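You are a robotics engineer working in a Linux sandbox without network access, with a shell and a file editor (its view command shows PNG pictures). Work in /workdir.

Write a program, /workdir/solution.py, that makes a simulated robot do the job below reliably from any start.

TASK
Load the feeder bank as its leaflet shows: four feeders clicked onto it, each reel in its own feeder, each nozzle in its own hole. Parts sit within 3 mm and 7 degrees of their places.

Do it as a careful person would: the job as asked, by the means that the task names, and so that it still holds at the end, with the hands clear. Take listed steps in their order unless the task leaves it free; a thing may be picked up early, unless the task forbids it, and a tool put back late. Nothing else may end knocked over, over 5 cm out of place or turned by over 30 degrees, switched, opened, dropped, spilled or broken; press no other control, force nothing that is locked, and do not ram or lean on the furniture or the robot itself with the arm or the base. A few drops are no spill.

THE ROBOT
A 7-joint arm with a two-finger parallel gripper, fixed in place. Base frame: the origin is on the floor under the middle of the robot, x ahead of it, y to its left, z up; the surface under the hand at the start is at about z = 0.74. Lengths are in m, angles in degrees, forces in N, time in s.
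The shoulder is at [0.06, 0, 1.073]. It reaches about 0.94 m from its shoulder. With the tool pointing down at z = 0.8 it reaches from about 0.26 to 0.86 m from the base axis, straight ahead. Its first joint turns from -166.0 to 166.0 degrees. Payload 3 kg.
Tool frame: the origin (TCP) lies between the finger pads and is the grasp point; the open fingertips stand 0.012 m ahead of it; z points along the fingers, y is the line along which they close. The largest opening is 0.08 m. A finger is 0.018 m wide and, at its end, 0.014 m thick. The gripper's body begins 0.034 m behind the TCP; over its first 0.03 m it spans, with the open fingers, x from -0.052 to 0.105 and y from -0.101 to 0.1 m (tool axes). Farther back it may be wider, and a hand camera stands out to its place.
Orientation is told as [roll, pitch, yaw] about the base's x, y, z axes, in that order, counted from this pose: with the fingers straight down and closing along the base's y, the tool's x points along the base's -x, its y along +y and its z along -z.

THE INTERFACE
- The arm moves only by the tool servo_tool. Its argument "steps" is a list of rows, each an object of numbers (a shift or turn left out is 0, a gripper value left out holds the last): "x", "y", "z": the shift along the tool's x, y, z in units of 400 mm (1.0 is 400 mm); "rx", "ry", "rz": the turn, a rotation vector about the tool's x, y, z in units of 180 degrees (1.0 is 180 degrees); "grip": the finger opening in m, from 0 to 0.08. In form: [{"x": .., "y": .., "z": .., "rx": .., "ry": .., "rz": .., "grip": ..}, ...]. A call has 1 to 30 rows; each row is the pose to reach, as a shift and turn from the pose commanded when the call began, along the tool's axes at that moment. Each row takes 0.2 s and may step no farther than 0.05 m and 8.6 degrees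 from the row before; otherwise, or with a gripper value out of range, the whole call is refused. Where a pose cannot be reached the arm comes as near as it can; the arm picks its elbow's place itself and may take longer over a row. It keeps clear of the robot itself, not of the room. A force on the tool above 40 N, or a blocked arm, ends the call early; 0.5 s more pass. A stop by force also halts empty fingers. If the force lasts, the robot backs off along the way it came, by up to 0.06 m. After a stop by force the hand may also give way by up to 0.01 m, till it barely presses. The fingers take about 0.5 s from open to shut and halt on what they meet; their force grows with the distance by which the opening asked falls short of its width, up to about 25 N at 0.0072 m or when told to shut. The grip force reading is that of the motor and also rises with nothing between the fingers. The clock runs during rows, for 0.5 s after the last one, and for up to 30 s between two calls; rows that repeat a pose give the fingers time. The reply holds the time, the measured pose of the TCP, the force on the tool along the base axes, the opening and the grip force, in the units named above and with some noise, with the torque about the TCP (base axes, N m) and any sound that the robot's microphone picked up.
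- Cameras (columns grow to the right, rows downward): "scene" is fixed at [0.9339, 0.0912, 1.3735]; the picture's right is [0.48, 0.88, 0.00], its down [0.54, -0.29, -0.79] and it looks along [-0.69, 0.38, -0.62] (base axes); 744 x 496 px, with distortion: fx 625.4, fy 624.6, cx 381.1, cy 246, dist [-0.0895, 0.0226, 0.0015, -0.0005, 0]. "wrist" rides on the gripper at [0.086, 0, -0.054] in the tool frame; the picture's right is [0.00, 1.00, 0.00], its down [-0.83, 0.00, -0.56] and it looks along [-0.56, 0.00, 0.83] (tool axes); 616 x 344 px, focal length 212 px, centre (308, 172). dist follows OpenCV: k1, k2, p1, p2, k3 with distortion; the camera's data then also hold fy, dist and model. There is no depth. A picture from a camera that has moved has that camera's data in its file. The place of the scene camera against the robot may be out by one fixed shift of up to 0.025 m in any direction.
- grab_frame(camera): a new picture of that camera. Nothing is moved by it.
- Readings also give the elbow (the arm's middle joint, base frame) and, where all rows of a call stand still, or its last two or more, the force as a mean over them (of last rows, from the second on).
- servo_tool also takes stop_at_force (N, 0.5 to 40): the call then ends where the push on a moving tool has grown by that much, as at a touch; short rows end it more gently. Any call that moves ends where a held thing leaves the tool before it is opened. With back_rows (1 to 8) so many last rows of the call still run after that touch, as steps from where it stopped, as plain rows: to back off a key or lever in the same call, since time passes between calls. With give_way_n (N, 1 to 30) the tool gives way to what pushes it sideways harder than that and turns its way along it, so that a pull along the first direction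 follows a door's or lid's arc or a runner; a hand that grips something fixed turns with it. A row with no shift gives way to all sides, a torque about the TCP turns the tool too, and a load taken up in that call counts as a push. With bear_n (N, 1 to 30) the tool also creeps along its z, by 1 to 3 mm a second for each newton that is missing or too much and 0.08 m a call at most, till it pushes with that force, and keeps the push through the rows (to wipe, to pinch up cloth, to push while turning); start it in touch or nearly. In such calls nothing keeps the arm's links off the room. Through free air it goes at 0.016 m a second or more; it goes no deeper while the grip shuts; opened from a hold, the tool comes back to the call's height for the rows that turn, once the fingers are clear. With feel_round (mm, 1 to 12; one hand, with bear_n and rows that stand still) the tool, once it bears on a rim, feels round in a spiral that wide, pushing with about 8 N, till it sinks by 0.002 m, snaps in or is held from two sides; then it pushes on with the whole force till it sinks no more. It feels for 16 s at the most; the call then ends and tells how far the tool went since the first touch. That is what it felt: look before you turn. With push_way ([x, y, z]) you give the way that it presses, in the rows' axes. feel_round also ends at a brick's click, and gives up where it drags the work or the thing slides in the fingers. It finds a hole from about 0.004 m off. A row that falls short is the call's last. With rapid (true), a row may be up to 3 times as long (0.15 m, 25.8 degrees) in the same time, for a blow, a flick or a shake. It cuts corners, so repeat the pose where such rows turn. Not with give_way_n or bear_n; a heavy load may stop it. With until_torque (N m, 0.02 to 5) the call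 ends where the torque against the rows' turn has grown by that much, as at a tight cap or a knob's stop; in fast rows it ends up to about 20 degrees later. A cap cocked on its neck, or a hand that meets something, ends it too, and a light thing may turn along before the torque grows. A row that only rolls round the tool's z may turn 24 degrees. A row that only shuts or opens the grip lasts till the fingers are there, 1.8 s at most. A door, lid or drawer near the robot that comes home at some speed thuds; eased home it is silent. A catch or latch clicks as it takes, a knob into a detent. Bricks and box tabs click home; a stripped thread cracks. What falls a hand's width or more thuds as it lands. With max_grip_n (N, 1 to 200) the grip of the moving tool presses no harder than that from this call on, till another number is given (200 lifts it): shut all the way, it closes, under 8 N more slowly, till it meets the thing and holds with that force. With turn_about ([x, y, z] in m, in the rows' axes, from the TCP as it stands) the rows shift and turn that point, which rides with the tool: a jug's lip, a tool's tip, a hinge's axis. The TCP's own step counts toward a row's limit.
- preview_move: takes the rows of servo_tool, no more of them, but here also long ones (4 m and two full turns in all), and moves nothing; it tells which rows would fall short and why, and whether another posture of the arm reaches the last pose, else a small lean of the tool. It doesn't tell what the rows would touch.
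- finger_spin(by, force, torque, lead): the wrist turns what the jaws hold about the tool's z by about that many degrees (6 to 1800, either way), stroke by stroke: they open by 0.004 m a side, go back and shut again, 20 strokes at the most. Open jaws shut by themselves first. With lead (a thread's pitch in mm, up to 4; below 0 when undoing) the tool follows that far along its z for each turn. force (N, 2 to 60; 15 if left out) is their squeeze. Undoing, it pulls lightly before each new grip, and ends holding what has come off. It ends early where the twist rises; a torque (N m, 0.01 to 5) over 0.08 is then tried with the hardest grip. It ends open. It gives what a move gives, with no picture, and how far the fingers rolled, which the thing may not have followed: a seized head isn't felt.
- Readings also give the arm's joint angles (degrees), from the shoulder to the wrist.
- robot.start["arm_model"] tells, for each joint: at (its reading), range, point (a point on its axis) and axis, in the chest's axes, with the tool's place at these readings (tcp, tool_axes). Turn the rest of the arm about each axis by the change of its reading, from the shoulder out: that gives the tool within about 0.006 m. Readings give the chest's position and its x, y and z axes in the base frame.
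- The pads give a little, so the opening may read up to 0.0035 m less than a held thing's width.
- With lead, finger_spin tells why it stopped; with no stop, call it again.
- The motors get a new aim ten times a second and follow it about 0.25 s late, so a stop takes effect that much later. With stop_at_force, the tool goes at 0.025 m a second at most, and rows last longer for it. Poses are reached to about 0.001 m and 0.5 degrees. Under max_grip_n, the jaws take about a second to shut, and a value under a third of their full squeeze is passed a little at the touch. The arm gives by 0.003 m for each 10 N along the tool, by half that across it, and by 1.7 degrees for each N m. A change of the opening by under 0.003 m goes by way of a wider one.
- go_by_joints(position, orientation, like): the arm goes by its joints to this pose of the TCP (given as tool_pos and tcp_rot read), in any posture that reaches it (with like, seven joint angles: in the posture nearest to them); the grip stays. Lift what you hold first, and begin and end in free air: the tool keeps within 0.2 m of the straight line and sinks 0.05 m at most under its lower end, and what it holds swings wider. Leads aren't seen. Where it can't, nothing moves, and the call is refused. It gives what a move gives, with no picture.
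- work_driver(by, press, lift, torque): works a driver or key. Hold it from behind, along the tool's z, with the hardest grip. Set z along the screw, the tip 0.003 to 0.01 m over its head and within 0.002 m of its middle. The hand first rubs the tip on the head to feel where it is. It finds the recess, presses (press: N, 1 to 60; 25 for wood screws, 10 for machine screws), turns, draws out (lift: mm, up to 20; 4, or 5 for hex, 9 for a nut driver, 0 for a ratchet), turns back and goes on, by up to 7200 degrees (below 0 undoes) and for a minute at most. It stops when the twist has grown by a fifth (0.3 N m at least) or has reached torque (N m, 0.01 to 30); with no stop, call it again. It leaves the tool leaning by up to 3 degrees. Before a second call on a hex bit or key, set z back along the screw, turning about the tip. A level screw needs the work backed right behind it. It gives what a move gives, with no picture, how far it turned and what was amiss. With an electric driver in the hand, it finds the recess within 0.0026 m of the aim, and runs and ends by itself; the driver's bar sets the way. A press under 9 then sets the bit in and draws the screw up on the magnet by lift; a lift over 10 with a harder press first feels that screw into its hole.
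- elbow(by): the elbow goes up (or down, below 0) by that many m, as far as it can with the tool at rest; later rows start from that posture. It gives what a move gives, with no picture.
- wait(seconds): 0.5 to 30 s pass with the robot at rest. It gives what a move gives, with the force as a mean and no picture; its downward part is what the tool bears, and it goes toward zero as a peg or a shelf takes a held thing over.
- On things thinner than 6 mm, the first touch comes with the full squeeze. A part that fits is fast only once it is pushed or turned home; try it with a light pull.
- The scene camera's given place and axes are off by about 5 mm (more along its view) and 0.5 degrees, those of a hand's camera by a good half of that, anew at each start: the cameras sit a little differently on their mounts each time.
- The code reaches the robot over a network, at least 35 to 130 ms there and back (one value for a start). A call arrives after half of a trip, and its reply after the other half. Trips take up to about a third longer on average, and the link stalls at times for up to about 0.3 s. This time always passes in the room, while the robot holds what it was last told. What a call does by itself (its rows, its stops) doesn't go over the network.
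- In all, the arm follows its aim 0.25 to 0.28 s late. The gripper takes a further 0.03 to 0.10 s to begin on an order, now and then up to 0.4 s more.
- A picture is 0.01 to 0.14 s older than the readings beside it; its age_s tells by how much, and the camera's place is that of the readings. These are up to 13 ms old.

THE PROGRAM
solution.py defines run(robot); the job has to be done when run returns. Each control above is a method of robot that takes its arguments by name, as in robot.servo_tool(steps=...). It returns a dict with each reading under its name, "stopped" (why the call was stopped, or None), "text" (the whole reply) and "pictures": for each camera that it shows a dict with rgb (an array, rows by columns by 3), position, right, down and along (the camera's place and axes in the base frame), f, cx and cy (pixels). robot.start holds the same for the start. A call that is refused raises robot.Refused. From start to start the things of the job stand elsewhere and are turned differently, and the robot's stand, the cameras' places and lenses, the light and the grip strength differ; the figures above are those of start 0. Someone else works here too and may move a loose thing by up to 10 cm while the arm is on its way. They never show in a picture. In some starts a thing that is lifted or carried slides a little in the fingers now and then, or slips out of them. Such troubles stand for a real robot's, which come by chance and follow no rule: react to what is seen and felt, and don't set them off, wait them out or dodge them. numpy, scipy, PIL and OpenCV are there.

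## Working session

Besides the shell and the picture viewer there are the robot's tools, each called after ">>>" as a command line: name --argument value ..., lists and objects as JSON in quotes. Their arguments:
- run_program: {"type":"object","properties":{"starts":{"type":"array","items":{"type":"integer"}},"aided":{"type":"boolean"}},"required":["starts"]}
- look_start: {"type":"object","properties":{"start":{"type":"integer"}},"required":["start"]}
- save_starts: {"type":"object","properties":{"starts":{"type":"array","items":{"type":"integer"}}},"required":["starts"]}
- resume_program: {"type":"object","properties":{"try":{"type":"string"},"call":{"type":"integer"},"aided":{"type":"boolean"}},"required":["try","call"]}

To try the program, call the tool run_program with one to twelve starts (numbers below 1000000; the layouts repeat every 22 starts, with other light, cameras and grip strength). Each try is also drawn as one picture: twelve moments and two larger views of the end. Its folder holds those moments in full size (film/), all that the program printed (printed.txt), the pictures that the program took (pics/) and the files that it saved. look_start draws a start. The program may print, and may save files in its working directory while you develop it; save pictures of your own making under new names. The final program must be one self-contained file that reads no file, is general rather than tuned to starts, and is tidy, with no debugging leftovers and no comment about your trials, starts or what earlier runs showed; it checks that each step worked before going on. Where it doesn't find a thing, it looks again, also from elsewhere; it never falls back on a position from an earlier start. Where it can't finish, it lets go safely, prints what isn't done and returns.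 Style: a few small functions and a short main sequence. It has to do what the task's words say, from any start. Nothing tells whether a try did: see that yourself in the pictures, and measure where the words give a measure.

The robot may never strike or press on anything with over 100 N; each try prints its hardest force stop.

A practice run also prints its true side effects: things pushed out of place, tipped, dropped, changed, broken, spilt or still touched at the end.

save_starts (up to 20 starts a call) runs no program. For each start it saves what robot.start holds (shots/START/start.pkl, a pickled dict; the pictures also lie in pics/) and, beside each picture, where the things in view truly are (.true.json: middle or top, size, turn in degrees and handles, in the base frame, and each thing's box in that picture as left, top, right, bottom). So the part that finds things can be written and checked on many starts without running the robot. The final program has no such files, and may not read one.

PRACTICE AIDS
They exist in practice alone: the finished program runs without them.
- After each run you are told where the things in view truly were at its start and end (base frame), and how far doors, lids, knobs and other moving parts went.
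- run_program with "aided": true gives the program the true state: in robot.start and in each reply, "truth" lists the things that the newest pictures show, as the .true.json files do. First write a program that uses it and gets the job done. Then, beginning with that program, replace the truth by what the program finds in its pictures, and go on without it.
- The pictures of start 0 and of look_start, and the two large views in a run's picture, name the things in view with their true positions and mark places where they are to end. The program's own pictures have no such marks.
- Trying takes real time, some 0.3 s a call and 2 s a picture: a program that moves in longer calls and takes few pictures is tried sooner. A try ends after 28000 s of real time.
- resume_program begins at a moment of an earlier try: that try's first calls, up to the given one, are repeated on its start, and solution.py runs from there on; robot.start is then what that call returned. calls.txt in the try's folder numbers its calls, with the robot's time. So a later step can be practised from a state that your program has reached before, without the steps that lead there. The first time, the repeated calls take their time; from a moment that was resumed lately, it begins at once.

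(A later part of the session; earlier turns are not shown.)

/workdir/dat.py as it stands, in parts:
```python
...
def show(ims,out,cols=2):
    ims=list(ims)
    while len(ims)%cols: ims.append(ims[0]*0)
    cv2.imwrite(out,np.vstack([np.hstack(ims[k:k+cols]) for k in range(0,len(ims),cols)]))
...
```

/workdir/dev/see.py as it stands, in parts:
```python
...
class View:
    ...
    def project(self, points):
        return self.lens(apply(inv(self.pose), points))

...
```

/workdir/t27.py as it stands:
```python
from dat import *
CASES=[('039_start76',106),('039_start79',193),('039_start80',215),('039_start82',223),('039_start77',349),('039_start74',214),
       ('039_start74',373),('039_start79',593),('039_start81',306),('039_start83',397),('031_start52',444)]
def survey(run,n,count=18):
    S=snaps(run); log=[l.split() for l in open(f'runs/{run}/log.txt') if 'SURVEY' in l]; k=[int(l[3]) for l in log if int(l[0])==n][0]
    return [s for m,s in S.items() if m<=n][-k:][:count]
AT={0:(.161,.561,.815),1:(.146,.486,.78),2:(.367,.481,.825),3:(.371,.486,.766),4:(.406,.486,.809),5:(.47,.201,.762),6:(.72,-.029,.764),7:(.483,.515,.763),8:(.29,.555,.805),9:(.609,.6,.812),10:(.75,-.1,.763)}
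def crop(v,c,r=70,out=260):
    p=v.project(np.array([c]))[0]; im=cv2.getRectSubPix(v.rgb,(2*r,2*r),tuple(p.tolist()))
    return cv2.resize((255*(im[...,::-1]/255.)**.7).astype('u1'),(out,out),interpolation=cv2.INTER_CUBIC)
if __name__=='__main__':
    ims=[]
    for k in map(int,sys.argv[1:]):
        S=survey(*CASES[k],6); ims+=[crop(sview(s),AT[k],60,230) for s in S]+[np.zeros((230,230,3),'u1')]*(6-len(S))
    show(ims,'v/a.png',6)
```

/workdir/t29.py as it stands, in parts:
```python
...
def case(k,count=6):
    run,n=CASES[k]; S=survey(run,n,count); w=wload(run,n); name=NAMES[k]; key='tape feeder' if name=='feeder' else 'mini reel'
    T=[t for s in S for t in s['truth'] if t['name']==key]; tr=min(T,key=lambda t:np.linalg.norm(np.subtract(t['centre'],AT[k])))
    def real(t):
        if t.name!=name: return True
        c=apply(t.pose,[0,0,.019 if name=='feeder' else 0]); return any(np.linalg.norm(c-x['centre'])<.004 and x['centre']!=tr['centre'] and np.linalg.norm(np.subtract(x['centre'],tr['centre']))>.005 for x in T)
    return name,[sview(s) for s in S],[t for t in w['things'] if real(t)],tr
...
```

```bash
cd /workdir && ls runs | sed 's/_start.*//' | sort | uniq -c | awk '{printf "%s:%s ",$2,$1}'; echo; for r in runs/0[0-3]*; do if [ -f $r/log.txt ]; then n=$(grep -c 'left the tool' $r/log.txt); if [ $n -gt 0 ]; then echo "$r $(grep -c INJECT $r/log.txt)"; grep -B3 -A3 'left the tool' $r/log.txt | grep 'MOUNT\|ASIDE\|left the\|TROUBLE' | cut -c1-170; fi; fi; done | head -120
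```

```text
003:1 004:1 005:1 006:1 007:11 008:12 009:1 010:1 011:1 012:1 013:1 014:2 015:1 016:1 017:1 018:1 019:8 020:1 021:1 022:1 023:1 024:1 025:1 026:1 027:1 028:1 029:1 030:1 031:12 032:1 033:1 034:1 035:1 036:10 037:1 038:1 039:10 
runs/012_start0 0
lift t173.3 z0.8754 F[0.0, -1.2, 1.8] w0.0 stop=stopped in row 7: the held thing left the tool; th []
runs/015_start3 0
200 lift       t686.0 p[-0.4 0.1 16.2] r[-0.6 0.1 -0.3] F[0.6 -0.0 0.2] M[-0.03 0.03 0.02] w0.0  stopped in row 9: the held thing left the tool; the commande
runs/019_start44 0
 469  560.2 MOUNT orange nozzle cost 0.8 w8 g[0 0 34] lean 0/0 to [389 428 752] cpu152
 485  578.9    . go_by [388.8 428.0 870.4] F [0.5 -0.2 -0.2] w 0.0001 ['heard: thud'] the held thing left the tool; the commanded pose is now the measured one 
 485  578.9 TROUBLE mount the orange nozzle is not between the fingers ['mount', 'bring', 'travel', 'jump', 'note']
runs/019_start49 0
  72  161.2 TROUBLE set_aside the feeder is not between the fingers ['set_aside', 'bring', 'travel', 'creep', 'jump', 'note']
  73  162.3    . servo [193.1 342.1 873.5] F [0.5 0.2 1.1] w 0.0 [] stopped in row 3: the held thing left the tool; the commanded pose is now the measured one 
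 112  243.4 ASIDE feeder cost 6.9 w45 g[-11 -36 22] lean 7/85 to [473 299 816] cpu189
runs/025_start44 1
 226  643.1 TROUBLE mount the orange nozzle is not between the fingers ['mount', 'bring', 'travel', 'jump', 'note']
 227  644.1    . servo [388.9 426.9 873.4] F [-1.2 0.1 0.2] w 0.0 [] stopped in row 3: the held thing left the tool; the commanded pose is now the me 
runs/031_start52 0
 423  523.5 TROUBLE mount the red reel is not between the fingers ['mount', 'bring', 'travel', 'creep', 'jump', 'note']
 424  524.6    . servo [836.6 -102.2 993.9] F [0.1 -0.7 0.7] w 0.0001 ['heard: thud'] stopped in row 3: the held thing left the tool; the commanded pose is now the me 
 444  551.4 TROUBLE fill no red reel can be taken to its place ['fill']
runs/031_start58 0
 138  187.2 MOUNT feeder cost 0.6 w18 g[0 -5 41] lean 0/0 to [381 435 762] cpu63
 150  200.6    . servo [212.2 667.1 820.2] F [0.8 -1.0 0.5] w 0.0 [] stopped in row 7: the held thing left the tool; the commanded pose is now the me 
 150  200.6 TROUBLE pick the feeder is not between the fingers ['pick', 'slide', 'note']
runs/039_start77 1
 279  428.6 ASIDE feeder cost 8.8 w45 g[-12 62 22] lean 18/18 to [586 256 749] cpu221
 295  478.7    . go_by [502.6 490.3 869.3] F [3.1 -2.2 0.1] w 0.0001 ['heard: snap'] the held thing left the tool; the commanded pose is now the measured one 
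 295  478.7 TROUBLE set_aside the feeder is not between the fingers ['set_aside', 'put_down', 'bring', 'travel', 'jump', 'note']
runs/039_start79 2
  54  101.9 TROUBLE pick the feeder is not between the fingers ['pick', 'slide', 'note']
  55  102.7    . servo [134.2 496.1 824.6] F [0.2 -0.8 -1.2] w 0.0001 [] stopped in row 2: the held thing left the tool; the commanded pose is now the me 
  78  130.8 MOUNT feeder cost 1.5 w18 g[0 -5 45] lean 0/0 to [389 431 762] cpu76
runs/039_start81 1
 252  348.5 TROUBLE mount the white reel is not between the fingers ['mount', 'bring', 'travel', 'creep', 'jump', 'note']
 253  349.5    . servo [278.1 568.0 932.1] F [0.5 -0.5 1.2] w 0.0002 [] stopped in row 3: the held thing left the tool; the commanded pose is now the me 
```

```bash
cd /workdir && cat bexp.sh bres.sh; cat dev/explib.py dev/exp12.py; echo; cat dev/exp11.py; grep -il chord dev/*.py t*.py
```

```text
cd /workdir; python3 mkstate.py $1 $2 > dev/state.py; cd dev; cat geo.py boxes.py kin.py arm.py shapes.py see.py scene.py plan.py job.py state.py explib.py $3 > ../solution.py; python3 -m py_compile ../solution.py
# resume build: sh bres.sh RUN SNAP [experiment file]
cd /workdir; python3 mkstate.py $1 $2 > dev/state.py && sh build.sh "state.py trace.py $3"

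import pickle
_log=open('log.txt','w')
def V(x,d=1): return "["+" ".join(f"{v:.{d}f}" for v in np.ravel(x))+"]"
class Spy:
    def __init__(s,r): s.r,s.Refused=r,r.Refused; s.start={**STATE['start'],**r.start,'pictures':STATE['start']['pictures']}; s.n=0; s.ref=np.eye(4); s.heard=[]; s.last=r.start
    def __getattr__(s,name):
        def call(**k):
            g=getattr(s.r,name)(**k); s.n+=1
            if name!='grab_frame': s.last=g; s.heard+=re.findall('heard: (.*)',g['text'])
            else: s.truth=g.get('truth',[]); s.pic=g['pictures']['wrist']
            return g
        return call
def setup(robot):
    spy=Spy(robot); arm=Arm(spy); sc=Scene(arm)
    sc.things=[Thing(n,np.array(P)) for n,P in STATE['things']]; sc.bank=sc.named('bank')[0]; sc.mount=np.array(STATE['mount']); sc.mat=np.array(STATE['mat']); sc.calibrated=True; spy.rot=np.eye(4)
    def L(tag):
        g=spy.last; R=spy.ref[:3,:3]; E=inv(spy.ref)@arm.pose
        print(f"{spy.n:3d} {tag:10s} t{g['t']:.1f} p{V(E[:3,3]*1000)} r{V(rotvec(E@inv(spy.rot)))} F{V(arm.force@R)} M{V(np.array(g['wrist_torque'])@R,2)} w{g['gripper_width']*1000:.1f}",spy.heard or '',(g['stopped'] or '')[:60],file=_log,flush=True); spy.heard=[]
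    def T(name,P):
        spy.grab_frame(camera='wrist'); ts=[t for t in spy.truth if t['name']==name]
        if ts: t=min(ts,key=lambda t:np.linalg.norm(t['centre']-P[:3,3])); print('      truth',t['centre'],t['yaw'],t['tilt'],t['foot_top_z'],file=_log,flush=True)
    return spy,arm,sc,L,T
def run(robot):
    spy,arm,sc,L,T=setup(robot)
    fill(sc,8)
    t = sc.named('white reel')[0]
    m = plan(sc, t, [(0, shift(0.46, 0.345, 0.791))])
    pick(sc, t, m.grasp); bring(sc, m.goal)
    G=shift(.45,.345,.745)@turn(y=25)@shift(z=.05)@m.grasp.pose; G=G if G[:3,1]@arm.pose[:3,1]>0 else G@turn(z=180); arm.jump(shift(z=.03)@G); arm.jump(G); arm.held = None; arm.grip(0.08); arm.slide([0, 0, 0.12])
    def where(tag=''):
        spy.grab_frame(camera='wrist'); x=[x for x in spy.truth if x['name']=='mini reel' and x['centre'][1]<.47]
        print('    truth',tag,x and (x[0]['centre'],x[0]['tilt'],x[0]['foot_top_z']),'F',V(arm.force),file=_log,flush=True); return x and np.array(x[0]['centre'])
    def hand(F,x,z,tilt,w):
        H=F@shift(x,0,z)@turn(y=tilt-90)@shift(w/2,0,.012)@turn(z=90)@DOWN
        return H if H[1,0]<0 else H@turn(z=180)
    for trial,(tilt,h,slope,w) in enumerate([(68,.0062,30,.05),(68,.0062,55,.05),(80,.0035,30,.07)]):
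        arm.travel(overhead(.5,40),sc.bulk(t)); c=where('start'); arm.grip(w)
        for k in range(2):
            F=shift(*c[:2],.74)@turn(z=0 if c[0]<.45 else 180)@shift(-.05)
            arm.travel(hand(F,-.008,.03,tilt,w),sc.bulk(t)); c=where('over')
        spy.ref=F
        assert arm.creep(hand(F,-.008,h,tilt,w)); L('down')
        for x in (-2,0,2,4):
            arm.jump(hand(F,x*MM,h,tilt,w)); where(f'x{x}')
        for z in (2,4,7,10,14,18,22,26,30):
            arm.jump(hand(F,(4+z/np.tan(np.radians(slope)))*MM,h+z*MM,tilt,w)); c=where(f'z{z}')
            if z>6 and c[2]<.7465: break
        arm.slide([0,0,.05],.002); L('up')

def run(robot):
    spy,arm,sc,L,T=setup(robot)
    t = sc.named('white reel')[0]
    m = plan(sc, t, [(0, shift(0.17, 0.56, 0.791))])
    pick(sc, t, m.grasp); bring(sc, m.goal)
    G=shift(.15,.57,.745)@turn(y=25)@shift(z=.05)@m.grasp.pose; G=G if G[:3,1]@arm.pose[:3,1]>0 else G@turn(z=180); arm.jump(shift(z=.03)@G); arm.jump(G); arm.held = None; arm.grip(0.08); arm.slide([0, 0, 0.12])
    def where(tag=''):
        spy.grab_frame(camera='wrist'); x=min([x for x in spy.truth if x['name']=='mini reel'],key=lambda x:x['centre'][0]); s=[x['centre'] for x in spy.truth if x['name']=='feeder stand']
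        print('    truth',tag,x['centre'],x['tilt'],s,file=_log,flush=True); return np.array(x['centre'])
    S=sc.named('feeder stand')[0].pose; wall=max((S@turn(z=a)@shift(.085,0,-.013) for a in (90,-90)),key=lambda w:w[1,0]); spy.ref=wall
    def hand(x,z): return wall@shift(x+.009,0,z+.0125)@DOWN
    def top(c,z): H=hand(0,z); H[:2,3]=c[:2]; return H
    arm.travel(overhead(.5,70),sc.bulk(t)); c=where(); arm.grip(0)
    for k in range(2): arm.travel(top(c,.03),sc.bulk(t)); c=where()
    goal=apply(wall,[.056,0,0]); z=.013; arm.creep(top(c,z))
    for p in np.linspace(c,goal,15):
        arm.jump(top(p,z))
        while arm.force[2]<1.5: z-=.0007; arm.jump(top(p,z))
        z+=(arm.force[2]-3)*.0002
    c=where(); arm.slide([0,0,.02])
    for trial,(h,w) in enumerate([(.005,.03),(.0015,.03),(.0015,.01)]):
        S=[x for x in spy.truth if x['name']=='feeder stand'][0]; S=shift(*S['centre'][:2],.753)@turn(z=S['yaw']); wall=max((S@turn(z=a)@shift(.085,0,-.013) for a in (90,-90)),key=lambda w:w[1,0])
        u=apply(inv(wall),c); wall=wall@shift(y=u[1]); spy.ref=wall; R0=.05+np.sqrt(.05**2-(w/2)**2)
        arm.grip(w); arm.travel(hand(u[0]+.056,.03),sc.bulk(t)); assert arm.creep(hand(u[0]+.056,h)); L('down')
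        arm.creep(hand(R0-.002,h),.003)
        for d in [3,6,9,12,14,16,18,20,22,24,27,30,34,38,42,46,50,55,60,65,70,75,80,85,90]:
            s,c=np.sin(np.radians(d)),np.cos(np.radians(d)); R=R0-np.interp(d,(35,55),(0,.0015)); foot=np.interp(d,(0,55),(.003,.013))
            arm.jump(hand(R*c+(.011-h)*s-foot,R*s+h*c)); spy.grab_frame(camera='wrist'); x=min([x for x in spy.truth if x['name']=='mini reel'],key=lambda x:x['centre'][0])
            print(d,V(arm.force@wall[:3,:3]),x['centre'],'exp',round(745.5+50*s-5.5*(1-c),1),file=_log)
            if d>10 and x['centre'][2]<.747: break
        arm.slide([0,0,.03],.002); L('up'); c=where()
        if c[2]>.78: break
dev/exp10.py
```

```bash
cd /workdir && cat dev/exp10.py; grep -l chord runs/*/log.txt; for r in runs/03[2-8]*; do echo $r; done | head -20
```

```text
def run(robot):
    spy,arm,sc,L,T=setup(robot)
    t = sc.named('white reel')[0]
    m = plan(sc, t, [(0, shift(0.36, 0.345, 0.791))])
    pick(sc, t, m.grasp); bring(sc, m.goal)
    G=shift(.33,.345,.745)@turn(y=25)@shift(z=.05)@m.grasp.pose; G=G if G[:3,1]@arm.pose[:3,1]>0 else G@turn(z=180); arm.jump(shift(z=.03)@G); arm.jump(G); arm.held = None; arm.grip(0.08); arm.slide([0, 0, 0.12])
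    def where():
        spy.grab_frame(camera='wrist'); x=[x for x in spy.truth if x['name']=='mini reel' and x['tilt']>60]
        print('    truth',x and (x[0]['centre'],x[0]['tilt']),file=_log,flush=True); return x and x[0]['centre']
    for trial,(push,dz,forces) in enumerate([(4,0,(2,4,8,15,60)),(4,0,(8,60)),(4,0.004,(2,4,8,15,60))]):
        arm.travel(overhead(.5,45),sc.bulk(t)); c=where()
        yaw=0 if c[0]<.37 else 180
        t.pose=shift(*c[:2],.74)@turn(z=yaw+180)@t.shape.rests[1]
        arm.grip(.08); arm.travel(t.pose@CHORD.pose@shift(z=-BACK),sc.bulk()); t.pose=sc.confirm(t,sc.snap()); hand=shift(z=dz)@t.pose@CHORD.pose
        enter(arm,hand@shift(.008),hand[:3,2]*.03); arm.creep(hand); spy.ref=hand; L('at'); where()
        arm.slide(arm.pose[:3,0]*-push*MM,0.0005); L('in'); where()
        for f in forces:
            arm.grip(0,f); L(f'grip{f}'); where()
            if arm.opening<0.06: break
            arm.note(spy.wait(seconds=2)); L('wait')
        else:
            arm.slide([0,0,.03]); L('lift'); where(); arm.note(spy.wait(seconds=5)); L('wait'); where(); arm.slide([0,0,-.03])
        arm.grip(.08); arm.slide([0,0,.08])
runs/032_start44
runs/033_start44
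runs/034_start44
runs/035_start44
runs/036_start64
runs/036_start65
runs/036_start66
runs/036_start67
runs/036_start68
runs/036_start69
runs/036_start70
runs/036_start71
runs/036_start72
runs/036_start73
runs/037_start44
runs/038_start44
```

```bash
cd /workdir && for r in 032 033 034 035; do echo == $r; ls runs/${r}_start44 | tr '\n' ' '; grep -v '^ *[0-9]* *[0-9.]* *fit' runs/${r}_start44/log.txt | cut -c1-150 | head -45; done
```

```text
== 032
calls.txt film film.png log.txt pics printed.txt solution.py     truth  [0.357, 0.356, 0.746] 90 [[0.199, 0.394, 0.746]]
 37 down       t423.6 p[154.5 2.2 28.4] r[-176.6 -1.4 -0.4] F[-6.5 -4.6 21.8] M[2.06 0.07 0.46] w29.6  
 45 near       t430.5 p[121.6 1.1 27.8] r[-176.2 4.8 0.6] F[14.1 -3.0 20.1] M[1.92 0.68 -1.24] w29.6  
    truth  [0.41, 0.342, 0.746] 90 [[0.199, 0.394, 0.746]]
 47 R99.3      t431.4 p[117.8 1.3 27.9] r[-176.3 4.0 0.5] F[13.7 -2.6 19.4] M[1.85 0.72 -1.20] w29.6  
    truth  [0.41, 0.342, 0.746] 90 [[0.199, 0.394, 0.746]]
 49 2 99.9     t432.2 p[114.5 0.7 28.8] r[-176.9 3.1 0.4] F[10.1 -4.4 15.0] M[1.57 0.58 -0.87] w29.6  
 50 6 99.8     t433.1 p[111.6 0.3 31.1] r[-178.4 1.6 0.3] F[3.6 -3.0 6.9] M[0.76 0.20 -0.29] w29.6  
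    truth  [0.41, 0.342, 0.746] 90 [[0.199, 0.394, 0.746]]
 52 10 99.3    t433.9 p[108.2 0.4 34.6] r[180.0 -0.1 -0.0] F[0.2 0.3 -0.7] M[-0.03 -0.02 0.00] w29.6  
 53 14 98.7    t434.8 p[107.0 0.4 41.3] r[179.9 0.0 -0.0] F[-0.4 -0.3 -0.7] M[0.05 0.01 0.03] w29.6  
 54 18 98.1    t435.6 p[104.6 -0.7 47.6] r[179.9 -0.1 -0.0] F[0.1 1.1 -0.2] M[-0.01 0.01 0.02] w29.6  
    truth  [0.41, 0.342, 0.746] 90 [[0.199, 0.394, 0.746]]
 56 22 97.4    t436.5 p[102.3 0.0 54.1] r[179.9 0.0 -0.0] F[-0.4 0.3 -0.4] M[0.01 -0.01 0.02] w29.6  
 57 26 96.8    t437.3 p[99.3 -0.5 59.2] r[179.9 -0.1 -0.0] F[-0.2 -0.2 0.1] M[0.01 0.04 -0.00] w29.6  
 58 30 96.2    t438.1 p[95.4 0.5 64.9] r[179.9 -0.1 -0.0] F[-0.1 -0.5 0.9] M[-0.00 0.01 -0.02] w29.6  
    truth  [0.41, 0.342, 0.746] 90 [[0.199, 0.394, 0.746]]
 60 34 95.3    t438.9 p[92.1 -0.2 70.6] r[179.9 -0.1 -0.0] F[-0.9 0.4 -1.1] M[0.00 -0.01 -0.01] w29.6  
 61 38 94.6    t439.7 p[87.2 -0.2 74.7] r[179.9 -0.1 -0.0] F[0.2 1.4 -0.5] M[-0.02 -0.05 0.01] w29.6  
 62 42 93.8    t440.5 p[83.7 0.1 79.7] r[179.9 -0.1 -0.0] F[0.1 0.8 0.1] M[0.01 0.02 -0.00] w29.6  
    truth  [0.41, 0.342, 0.746] 90 [[0.199, 0.394, 0.746]]
 64 46 93.0    t441.4 p[78.4 0.1 83.0] r[179.9 -0.1 -0.0] F[-0.1 0.1 -0.1] M[-0.04 -0.00 0.00] w29.6  
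 65 50 92.0    t442.2 p[73.1 -0.2 86.8] r[179.9 -0.1 -0.0] F[-0.3 0.6 -0.7] M[-0.02 0.04 -0.03] w29.6  
 66 54 91.2    t443.0 p[68.1 0.0 89.5] r[179.9 -0.1 -0.0] F[-0.2 0.3 -0.0] M[0.04 -0.04 0.00] w29.6  
    truth  [0.41, 0.342, 0.746] 90 [[0.199, 0.394, 0.746]]
 68 58 90.2    t443.9 p[62.0 0.2 92.6] r[179.9 0.0 -0.0] F[-0.2 -0.0 -0.1] M[-0.04 -0.00 -0.01] w29.6  
 69 62 89.2    t444.7 p[56.8 0.3 94.8] r[179.9 -0.1 -0.0] F[-0.7 -0.1 0.1] M[0.02 -0.02 0.01] w29.6  
 70 66 88.2    t445.5 p[50.6 -0.4 96.2] r[179.9 -0.1 -0.0] F[-0.2 0.5 -0.2] M[-0.03 0.01 -0.02] w29.6  
    truth  [0.41, 0.342, 0.746] 90 [[0.199, 0.394, 0.746]]
 72 70 87.1    t446.4 p[44.6 -0.3 97.0] r[179.9 0.0 -0.0] F[-0.8 -0.2 -0.6] M[0.01 0.01 0.03] w29.6  
 73 74 85.9    t447.1 p[38.7 0.3 97.8] r[179.9 -0.1 -0.0] F[0.0 -0.2 -0.8] M[-0.02 -0.02 -0.03] w29.6  
 74 78 84.8    t447.9 p[32.6 0.1 97.4] r[179.9 -0.1 -0.0] F[-0.8 -0.3 -0.2] M[-0.02 0.05 -0.01] w29.6  
    truth  [0.41, 0.342, 0.746] 90 [[0.199, 0.394, 0.746]]
 76 82 83.9    t448.8 p[26.8 0.1 97.1] r[179.9 -0.1 -0.0] F[0.0 -0.2 0.7] M[0.00 0.00 0.01] w29.6  
 77 86 82.8    t449.6 p[21.2 0.3 96.2] r[179.9 0.0 -0.0] F[-0.4 0.1 -0.1] M[0.01 -0.01 0.00] w29.6  
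 78 90 81.7    t450.4 p[14.4 -0.5 95.0] r[179.9 -0.1 -0.0] F[-0.0 1.0 -0.3] M[-0.04 0.04 0.02] w29.6  
    truth  [0.41, 0.342, 0.746] 90 [[0.199, 0.394, 0.746]]
 80 up         t454.2 p[15.0 0.5 125.2] r[179.9 -0.1 -0.0] F[0.3 -0.4 -0.2] M[0.03 -0.02 0.02] w29.6  
    truth  [0.41, 0.342, 0.746] 90 [[0.199, 0.394, 0.746]]
== 033
calls.txt film film.png log.txt pics printed.txt solution.py     truth  [0.177, 0.566, 0.746] 90 [[0.199, 0.394, 0.746]]
    truth  [0.13, 0.538, 0.746] 90 [[0.199, 0.394, 0.746]]
    truth  [0.13, 0.538, 0.746] 90 [[0.199, 0.394, 0.746]]
 40 bear       t422.3 p[58.3 71.9 23.3] r[0.0 -179.9 0.1] F[-0.1 -0.3 0.8] M[0.01 -0.03 -0.03] w0.0  stopped in row 6: the force on the tool changed b
[ 0.07143932 -0.00326558 -0.        ]
 41 dragged    t425.1 p[56.4 32.8 23.4] r[0.0 -179.9 -0.0] F[-0.2 0.3 1.2] M[-0.02 -0.01 -0.01] w0.0  stopped in row 12: the force on the tool passed 
    truth  [0.162, 0.537, 0.746] 90 [[0.199, 0.394, 0.746]]
 50 down       t433.0 p[123.0 0.5 18.0] r[0.0 -180.0 -0.0] F[-0.4 0.5 0.2] M[-0.00 0.02 0.00] w30.0  
 52 near       t434.6 p[112.3 -0.4 17.5] r[0.0 -180.0 -0.0] F[-1.2 -0.2 0.6] M[0.01 -0.01 -0.00] w30.0  
    truth  [0.162, 0.535, 0.746] 90 [[0.199, 0.394, 0.746]]
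 65 R91.6      t444.2 p[101.1 -0.2 17.6] r[0.1 179.9 0.0] F[2.9 0.6 -0.2] M[0.06 -0.04 -0.07] w30.0  
    truth  [0.161, 0.524, 0.746] 90 [[0.2, 0.389, 0.746]]
 67 2 91.1     t445.1 p[101.3 -0.2 20.8] r[0.0 -180.0 -0.0] F[0.0 -0.1 -0.3] M[0.02 -0.01 -0.03] w30.0  
 68 6 90.8     t445.9 p[100.5 0.5 26.9] r[0.1 179.9 0.0] F[2.8 0.9 -0.2] M[-0.02 -0.03 -0.00] w30.0  
    truth  [0.161, 0.524, 0.75] 91 [[0.2, 0.389, 0.746]]
 70 10 90.5    t446.7 p[99.3 -0.0 33.1] r[0.1 179.9 0.0] F[2.1 0.3 0.7] M[0.01 -0.04 -0.02] w30.0  
 71 14 90.2    t447.5 p[98.6 0.3 39.1] r[0.1 179.9 0.0] F[2.4 0.4 0.5] M[0.04 -0.03 -0.01] w30.0  
 72 18 90.0    t448.3 p[96.7 -0.2 45.1] r[0.1 179.9 0.0] F[2.6 1.2 0.2] M[0.00 -0.03 -0.04] w30.0  
    truth  [0.161, 0.522, 0.759] 91 [[0.2, 0.388, 0.746]]
 74 22 89.3    t449.2 p[94.7 0.0 50.8] r[0.0 -180.0 -0.0] F[-0.4 -0.1 0.4] M[-0.02 -0.00 0.00] w30.0  
 75 26 88.7    t450.0 p[92.4 0.5 56.0] r[0.0 -180.0 -0.0] F[0.0 -0.2 0.2] M[0.01 -0.02 -0.01] w30.0  
 76 30 88.1    t450.8 p[88.4 -0.1 60.9] r[0.0 -180.0 -0.0] F[0.1 -0.4 -0.2] M[-0.03 0.02 0.01] w30.0  
    truth  [0.163, 0.524, 0.746] 90 [[0.2, 0.388, 0.746]]
 78 34 87.3    t451.7 p[84.9 -0.0 66.0] r[0.0 -180.0 -0.0] F[-0.8 -0.0 -0.3] M[-0.02 0.01 0.05] w30.0  
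 79 38 86.6    t452.5 p[81.6 0.6 70.2] r[0.0 -180.0 -0.0] F[0.3 -1.1 0.4] M[0.01 0.01 0.02] w30.0  
 80 42 85.8    t453.3 p[78.0 0.1 74.0] r[0.0 -180.0 -0.0] F[-0.2 -0.4 -0.7] M[-0.01 -0.02 0.01] w30.0  
    truth  [0.163, 0.524, 0.746] 90 [[0.2, 0.388, 0.746]]
 82 46 85.1    t454.1 p[72.7 0.3 77.6] r[-0.0 179.9 0.0] F[0.0 -0.3 1.0] M[-0.04 0.01 0.04] w30.0  
 83 50 84.3    t454.9 p[67.8 0.3 81.0] r[0.0 -180.0 -0.0] F[0.4 0.7 0.2] M[0.01 -0.04 0.03] w30.0  
 84 54 83.4    t455.7 p[63.1 0.2 83.5] r[0.0 -180.0 -0.0] F[0.1 -0.6 -0.6] M[-0.01 0.01 0.00] w30.0  
    truth  [0.163, 0.524, 0.746] 90 [[0.2, 0.388, 0.746]]
 86 58 82.4    t456.6 p[58.2 0.3 85.9] r[0.0 -180.0 -0.0] F[0.1 0.8 -0.5] M[-0.03 -0.00 0.01] w30.0  
 87 62 81.5    t457.4 p[53.0 0.0 86.9] r[0.0 -180.0 -0.0] F[-0.2 -1.6 0.1] M[-0.00 0.01 0.03] w30.0  
 88 66 80.4    t458.2 p[48.0 0.0 89.4] r[0.0 -180.0 -0.0] F[0.0 -0.4 -0.4] M[0.02 0.05 0.02] w30.0  
    truth  [0.163, 0.524, 0.746] 90 [[0.2, 0.388, 0.746]]
 90 70 79.5    t459.1 p[41.9 0.3 90.2] r[0.0 -180.0 -0.0] F[-0.6 -0.4 0.5] M[0.00 -0.04 -0.00] w30.0  
 91 74 78.6    t459.9 p[36.9 0.4 90.4] r[0.0 -180.0 -0.0] F[-0.2 -0.2 0.6] M[0.00 -0.03 0.01] w30.0  
 92 78 77.5    t460.7 p[31.6 0.4 89.8] r[0.0 -180.0 -0.0] F[0.1 -0.3 -0.3] M[0.05 -0.03 -0.04] w30.0  
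    truth  [0.163, 0.524, 0.746] 90 [[0.2, 0.388, 0.746]]
 94 82 76.2    t461.6 p[25.8 0.4 90.1] r[0.0 -180.0 -0.0] F[-0.6 -0.5 -1.1] M[0.02 -0.05 -0.05] w30.0  
 95 86 75.4    t462.4 p[20.5 -0.1 88.6] r[0.0 -180.0 -0.0] F[-0.6 -0.2 0.9] M[0.01 -0.02 -0.01] w30.0  
 96 90 74.4    t463.2 p[15.1 0.2 87.6] r[0.0 -180.0 -0.0] F[-0.8 -0.0 0.3] M[-0.00 0.02 -0.02] w30.0  
    truth  [0.163, 0.524, 0.746] 90 [[0.2, 0.388, 0.746]]
 98 up         t467.1 p[14.8 0.2 118.3] r[0.0 -180.0 -0.0] F[-0.2 0.2 0.3] M[0.04 0.01 0.01] w30.0  
    truth  [0.163, 0.524, 0.746] 90 [[0.2, 0.388, 0.746]]
== 034
calls.txt film film.png log.txt pics printed.txt solution.py     truth  [0.173, 0.565, 0.746] 90 [[0.199, 0.394, 0.746]]
    truth  [0.143, 0.572, 0.746] 90 [[0.199, 0.394, 0.746]]
    truth  [0.143, 0.572, 0.746] 90 [[0.199, 0.394, 0.746]]
 46 drag       t428.1 p[92.3 58.7 23.4] r[0.3 179.9 0.2] F[-0.5 0.3 2.6] M[-0.03 0.01 0.04] w0.3  
 47 drag       t428.9 p[90.2 55.0 23.4] r[0.1 179.8 0.2] F[0.2 0.5 3.5] M[-0.01 0.01 0.01] w0.3  
 48 drag       t429.7 p[87.1 51.2 23.5] r[0.1 179.9 0.2] F[0.3 -0.3 2.3] M[-0.03 0.03 0.02] w0.3  
 49 drag       t430.5 p[85.0 46.3 23.4] r[0.3 179.9 0.2] F[-0.9 -0.4 3.9] M[-0.05 -0.00 0.04] w0.3  
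 50 drag       t431.3 p[82.1 42.4 23.4] r[0.3 179.9 0.2] F[-0.9 0.2 3.6] M[-0.03 0.06 0.00] w0.3  
 51 drag       t432.1 p[78.8 37.6 23.5] r[0.3 179.9 0.2] F[-0.1 0.2 3.7] M[-0.05 -0.00 -0.01] w0.3  
 52 drag       t432.9 p[76.7 34.1 23.4] r[0.1 179.9 0.2] F[0.9 0.6 4.6] M[-0.01 0.06 -0.01] w0.3  
 53 drag       t433.7 p[74.3 29.5 23.4] r[0.1 179.9 0.2] F[1.0 0.3 3.8] M[-0.00 0.06 -0.01] w0.3  
 54 drag       t434.4 p[71.5 25.3 23.4] r[0.3 179.9 0.2] F[-0.6 0.2 2.8] M[-0.00 0.05 0.01] w0.3  
 55 drag       t435.3 p[69.5 21.0 23.2] r[0.1 179.8 0.2] F[0.4 1.5 2.9] M[0.01 -0.04 0.03] w0.3  
 56 drag       t436.1 p[66.5 17.5 23.3] r[0.1 179.9 0.2] F[-0.2 0.9 2.6] M[-0.01 0.02 0.03] w0.3  
 57 drag       t436.8 p[63.5 12.4 23.4] r[0.3 179.9 0.2] F[0.9 -0.4 1.9] M[-0.03 -0.01 -0.04] w0.3  
 58 drag       t437.6 p[61.4 8.5 23.4] r[0.3 179.9 0.2] F[-0.9 -0.4 3.3] M[-0.00 0.03 -0.01] w0.3  
 59 drag       t438.4 p[59.4 4.2 23.5] r[0.1 179.9 0.2] F[0.9 0.2 2.8] M[-0.02 0.01 0.01] w0.3  
 60 drag       t439.2 p[56.6 0.5 23.4] r[0.1 179.9 0.2] F[-0.3 1.3 2.6] M[0.02 0.01 0.04] w0.3  
    truth  [0.196, 0.54, 0.746] 90 [[0.199, 0.394, 0.746]]
 73 down       t450.8 p[126.0 -0.3 17.6] r[-0.0 179.9 0.2] F[-0.1 0.6 0.2] M[-0.02 -0.02 0.01] w30.0  
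 74 near       t453.0 p[105.9 0.7 17.3] r[-0.0 179.8 0.2] F[1.6 0.1 -0.3] M[-0.00 0.01 0.00] w30.0  
    truth  [0.195, 0.529, 0.746] 90 [[0.199, 0.394, 0.746]]
 76 arc        t459.8 p[0.7 -0.2 109.6] r[-0.0 179.8 0.2] F[-0.1 0.8 -0.6] M[0.01 0.00 0.03] w30.0  
    truth  [0.197, 0.522, 0.746] 90 [[0.2, 0.387, 0.746]]
 78 up         t463.7 p[1.0 0.1 139.1] r[-0.0 179.8 0.2] F[-0.5 0.5 1.0] M[-0.02 0.01 0.01] w30.0  
    truth  [0.197, 0.522, 0.746] 90 [[0.2, 0.387, 0.746]]
 89 down       t472.6 p[114.7 -0.6 17.0] r[-0.0 179.9 0.2] F[0.3 -0.5 0.1] M[0.02 -0.03 0.00] w30.0  
 90 near       t474.0 p[105.8 0.9 18.8] r[-0.2 179.7 0.2] F[2.8 0.0 -0.1] M[0.03 -0.02 0.05] w30.0  
    truth  [0.197, 0.521, 0.746] 90 [[0.2, 0.386, 0.746]]
 92 arc        t480.9 p[1.8 0.4 108.7] r[-0.0 179.8 0.2] F[-0.3 -0.1 0.7] M[-0.04 -0.05 0.01] w30.0  
    truth  [0.194, 0.518, 0.746] 90 [[0.199, 0.38, 0.746]]
 94 up         t484.7 p[1.7 0.4 139.0] r[-0.0 179.9 0.2] F[-1.3 -0.4 1.0] M[-0.00 0.01 0.00] w30.0  
    truth  [0.194, 0.518, 0.746] 90 [[0.199, 0.38, 0.746]]
104 down       t492.9 p[117.8 0.5 17.7] r[0.3 180.0 0.3] F[0.5 0.3 1.0] M[-0.00 0.01 -0.01] w30.0  
105 near       t494.4 p[105.9 -0.6 18.0] r[0.3 179.9 0.3] F[1.6 0.2 -0.5] M[0.00 -0.03 -0.03] w30.0  
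    truth  [0.194, 0.515, 0.746] 90 [[0.199, 0.38, 0.746]]
107 arc        t501.3 p[0.7 0.5 107.8] r[0.3 180.0 0.3] F[-0.1 0.5 -0.3] M[0.03 -0.04 -0.04] w30.0  
    truth  [0.193, 0.509, 0.746] 90 [[0.199, 0.373, 0.746]]
109 up         t505.1 p[1.6 0.9 137.7] r[0.3 180.0 0.3] F[-0.2 -0.2 0.0] M[-0.02 -0.01 0.02] w30.0  
    truth  [0.193, 0.509, 0.746] 90 [[0.199, 0.373, 0.746]]
== 035
calls.txt film film.png log.txt pics printed.txt solution.py     truth  [0.176, 0.565, 0.746] 90 [[0.199, 0.394, 0.746]]
    truth  [0.228, 0.552, 0.746] 90 [[0.199, 0.394, 0.746]]
    truth  [0.228, 0.552, 0.746] 90 [[0.199, 0.394, 0.746]]
    truth  [0.229, 0.552, 0.746] 90 [[0.199, 0.394, 0.746]]
 72 down       t448.6 p[138.2 -0.2 17.9] r[-0.3 179.8 -0.2] F[0.6 -0.2 -0.3] M[-0.02 -0.00 -0.01] w29.7 ['pop'] 
3 [11.0 1.0 3.0] [0.227, 0.551, 0.746] exp 748.1
6 [11.8 -0.2 4.0] [0.227, 0.551, 0.746] exp 750.7
9 [10.0 0.1 3.6] [0.227, 0.551, 0.746] exp 753.3
12 [8.4 0.6 1.8] [0.227, 0.551, 0.746] exp 755.8
 83 up         t457.6 p[100.3 -0.6 67.5] r[0.0 179.9 -0.2] F[-1.2 0.2 0.2] M[-0.02 -0.01 0.03] w29.7  
    truth  [0.227, 0.551, 0.746] 90 [[0.199, 0.394, 0.746]]
 95 down       t467.1 p[137.6 0.1 14.6] r[0.0 179.9 -0.2] F[0.4 -0.3 -0.1] M[-0.02 -0.00 0.01] w29.7  
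3 [13.5 0.6 4.2] [0.227, 0.531, 0.746] exp 748.1
6 [10.4 1.3 2.8] [0.227, 0.53, 0.746] exp 750.7
9 [10.6 1.0 3.1] [0.227, 0.53, 0.746] exp 753.3
12 [8.5 -0.7 2.2] [0.227, 0.53, 0.746] exp 755.8
113 up         t481.6 p[101.0 -0.3 64.9] r[0.0 179.9 -0.2] F[-0.1 -0.1 0.9] M[-0.02 0.03 0.02] w29.7 ['pop'] 
    truth  [0.227, 0.53, 0.746] 90 [[0.199, 0.394, 0.746]]
125 down       t491.1 p[116.4 0.0 13.8] r[0.0 -180.0 0.3] F[0.5 0.2 0.3] M[-0.05 0.07 0.07] w10.0  
3 [10.1 1.6 0.4] [0.227, 0.53, 0.746] exp 748.1
6 [6.7 0.9 1.2] [0.227, 0.529, 0.746] exp 750.7
9 [5.8 0.5 0.4] [0.227, 0.529, 0.746] exp 753.3
12 [5.4 1.0 0.8] [0.227, 0.529, 0.746] exp 755.8
137 up         t500.7 p[103.3 0.1 65.1] r[0.0 179.9 -0.2] F[0.8 -0.5 0.6] M[0.03 0.02 0.00] w10.0  
    truth  [0.227, 0.529, 0.746] 90 [[0.199, 0.394, 0.746]]
```

```bash
cd /workdir && grep -l CHORD runs/*/solution.py | tr '\n' ' '; for r in $(grep -l CHORD runs/*/solution.py | tail -4); do d=$(dirname $r); echo == $d; grep -h '^CHORD' -A2 $r | cut -c1-160; grep -v ' fit ' $d/log.txt | tail -32 | cut -c1-130; done
```

```text
runs/024_start44/solution.py runs/025_start44/solution.py runs/026_start44/solution.py runs/027_start44/solution.py runs/028_start44/solution.py runs/029_start44/solution.py runs/030_start44/solution.py == runs/027_start44
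CHORD = Grasp(shift(-0.0085, 0, 0.0385) @ turn(y=90) @ turn(z=180), 0.078, 4, 0.008)
FALLEN, PROPPED = (Grasp(across(0, 14, -tilt, 90) @ shift(-0.002, 0, -0.008), 0.0155, 0) for tilt in (98, 35))
GRASPS = {
  22  404.1 SURVEY 6 views; missing [] cpu20 banb:0.74 leal:0.74 fees:0.65 rees:0.64 feef:0.50 feef:0.46 feef:0.45 feef:0.45 whir:
  73  483.9 SURVEY 6 views; missing [] cpu48 banb:0.77 leal:0.72 fees:0.64 rees:0.63 feef:0.54 feef:0.50 feef:0.49 feef:0.47 whir:
  73  483.9 ASIDE white reel cost 6.9 w78 g[-8 0 38] lean 1/90 to [175 557 791] cpu50
  74  512.8 grip (0.092,) 0.0801
  88  526.0 grip (0,) 0.0001
  89  527.4 grip (0.092,) 0.0801
  89  527.4 TROUBLE pick the fingers have not closed on the white reel ['pick']
  89  527.4 END cpu51
== runs/028_start44
CHORD = Grasp(shift(-0.0085, 0, 0.0385) @ turn(y=90) @ turn(z=180), 0.078, 4, 0.008)
FALLEN, PROPPED = (Grasp(across(0, 14, -tilt, 90) @ shift(-0.002, 0, -0.008), 0.0155, 0) for tilt in (98, 35))
GRASPS = {
  0 start      t524.4 p[-0.0 0.0 0.0] r[0.0 0.0 0.0] F[0.7 0.0 -14.6] M[0.59 -0.05 0.08] w80.1  
      truth [0.513, 0.337, 0.746] -112.0 90 [0.74, 0.751]
  2 in         t526.0 p[-2.7 -0.5 0.2] r[0.1 0.1 0.3] F[5.1 -0.9 -12.9] M[0.53 -0.06 0.14] w80.1  
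      truth [0.512, 0.339, 0.746] -116.0 90 [0.74, 0.751]
  4 grip2      t531.8 p[-4.8 -0.9 -0.8] r[-0.3 -0.1 0.0] F[1.1 -3.2 -16.0] M[0.38 -0.01 0.03] w42.8  
      truth [0.496, 0.33, 0.746] -109.0 90 [0.74, 0.751]
== runs/029_start44
CHORD = Grasp(shift(-0.0085, 0, 0.0385) @ turn(y=90) @ turn(z=180), 0.078, 4, 0.008)
FALLEN, PROPPED = (Grasp(across(0, 14, -tilt, 90) @ shift(-0.002, 0, -0.008), 0.0155, 0) for tilt in (98, 35))
GRASPS = {
    truth ([0.522, -0.023, 0.006], 90)
== runs/030_start44
CHORD = Grasp(shift(-0.0085, 0, 0.0385) @ turn(y=90) @ turn(z=180), 0.078, 4, 0.008)
FALLEN, PROPPED = (Grasp(across(0, 14, -tilt, 90) @ shift(-0.002, 0, -0.008), 0.0155, 0) for tilt in (98, 35))
GRASPS = {
    truth ([0.352, 0.34, 0.746], 90)
 41 at         t423.7 p[0.2 -0.2 0.4] r[0.1 -0.0 -0.0] F[0.0 0.6 -0.6] M[-0.03 0.00 0.01] w80.2  
    truth ([0.405, 0.326, 0.746], 90)
 43 in         t426.2 p[-4.3 -0.6 0.4] r[0.1 -0.0 -0.0] F[-0.1 -0.8 0.5] M[-0.00 0.00 0.02] w80.2  
    truth ([0.405, 0.326, 0.746], 90)
 45 grip2      t432.2 p[-4.2 -0.6 0.4] r[0.1 -0.0 -0.0] F[1.0 -0.3 0.3] M[-0.03 0.01 -0.01] w0.0  
    truth ([0.405, 0.326, 0.746], 90)
    truth ([0.405, 0.326, 0.746], 90)
 67 at         t456.1 p[-0.1 0.4 0.1] r[0.0 -0.1 -0.0] F[-0.5 -0.6 -0.8] M[0.01 0.00 -0.02] w79.9  
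    truth ([0.405, 0.326, 0.746], 90)
 69 in         t458.6 p[-4.7 0.2 0.0] r[0.0 -0.1 -0.0] F[-0.1 -0.4 -0.1] M[0.03 0.04 0.00] w79.9  
    truth ([0.4, 0.326, 0.746], 90)
 71 grip8      t464.4 p[-4.7 0.1 0.0] r[0.0 -0.1 -0.0] F[0.0 -0.2 -0.0] M[-0.04 -0.00 0.01] w0.0  
    truth ([0.379, 0.326, 0.746], 90)
    truth ([0.379, 0.326, 0.746], 90)
 95 at         t492.2 p[0.1 -0.2 0.2] r[-0.2 -0.0 0.2] F[0.2 0.9 -0.7] M[0.05 -0.01 0.01] w79.9  
    truth ([0.379, 0.327, 0.746], 90)
 97 in         t494.7 p[-4.3 -0.5 0.0] r[-0.2 -0.0 0.1] F[-1.0 0.4 -0.0] M[-0.01 0.01 -0.02] w79.9  
    truth ([0.375, 0.327, 0.746], 90)
 99 grip2      t500.5 p[-4.2 -0.5 0.0] r[-0.2 -0.0 0.1] F[0.5 -0.2 0.6] M[-0.00 -0.00 0.01] w0.0  
    truth ([0.354, 0.327, 0.746], 90)
```

```bash
cd /workdir && cat > t39.py <<'EOF'
from t29 import case,CASES,AT
from t27 import crop
from dat import *
ims=[]
for k in (6,7,10,8,9):
    name,views,things,tr=case(k,6); print(k,CASES[k],name,tr['centre'],tr['tilt'],tr['foot_top_z'])
    V=sorted(views,key=lambda v:np.linalg.norm(v.project(np.array([tr['centre']]))[0]-v.centre))[:4]
    ims+=[crop(v,tr['centre'],80,300) for v in V]
show(ims,'v/a.png',4)
EOF
python3 t39.py; cat mkstate.py
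```

```text
6 ('039_start74', 373) white reel [0.72, -0.029, 0.764] 112 [0.738, 0.79]
7 ('039_start79', 593) blue reel [0.483, 0.515, 0.763] 109 [0.735, 0.791]
10 ('031_start52', 444) red reel [0.705, -0.067, 0.763] 110 [0.738, 0.787]
8 ('039_start81', 306) white reel [0.29, 0.555, 0.805] 20 [0.753, 0.858]
9 ('039_start83', 423) blue reel [0.609, 0.6, 0.812] 17 [0.763, 0.862]
from dat import *
def state(run,n):
    s=snaps(run)[n]; w=wload(run,int(sorted(glob.glob(f'/workdir/runs/{run}/world*'))[0][-8:-4]))
    st={k:w['start'][k] for k in ('arm_model','chest position','chest axes','pictures')}
    conv=lambda o: {k:conv(v) for k,v in o.items()} if isinstance(o,dict) else np.asarray(o).tolist()
    return f"\nSTATE={dict(start=conv(st),things=[(n,P.tolist()) for n,P in s['things']],mount=s['mount'].tolist(),mat=s['mat'].tolist(),hand=s['hand'].tolist())!r}\n"
if __name__=='__main__': print(state(sys.argv[1],int(sys.argv[2])))
```

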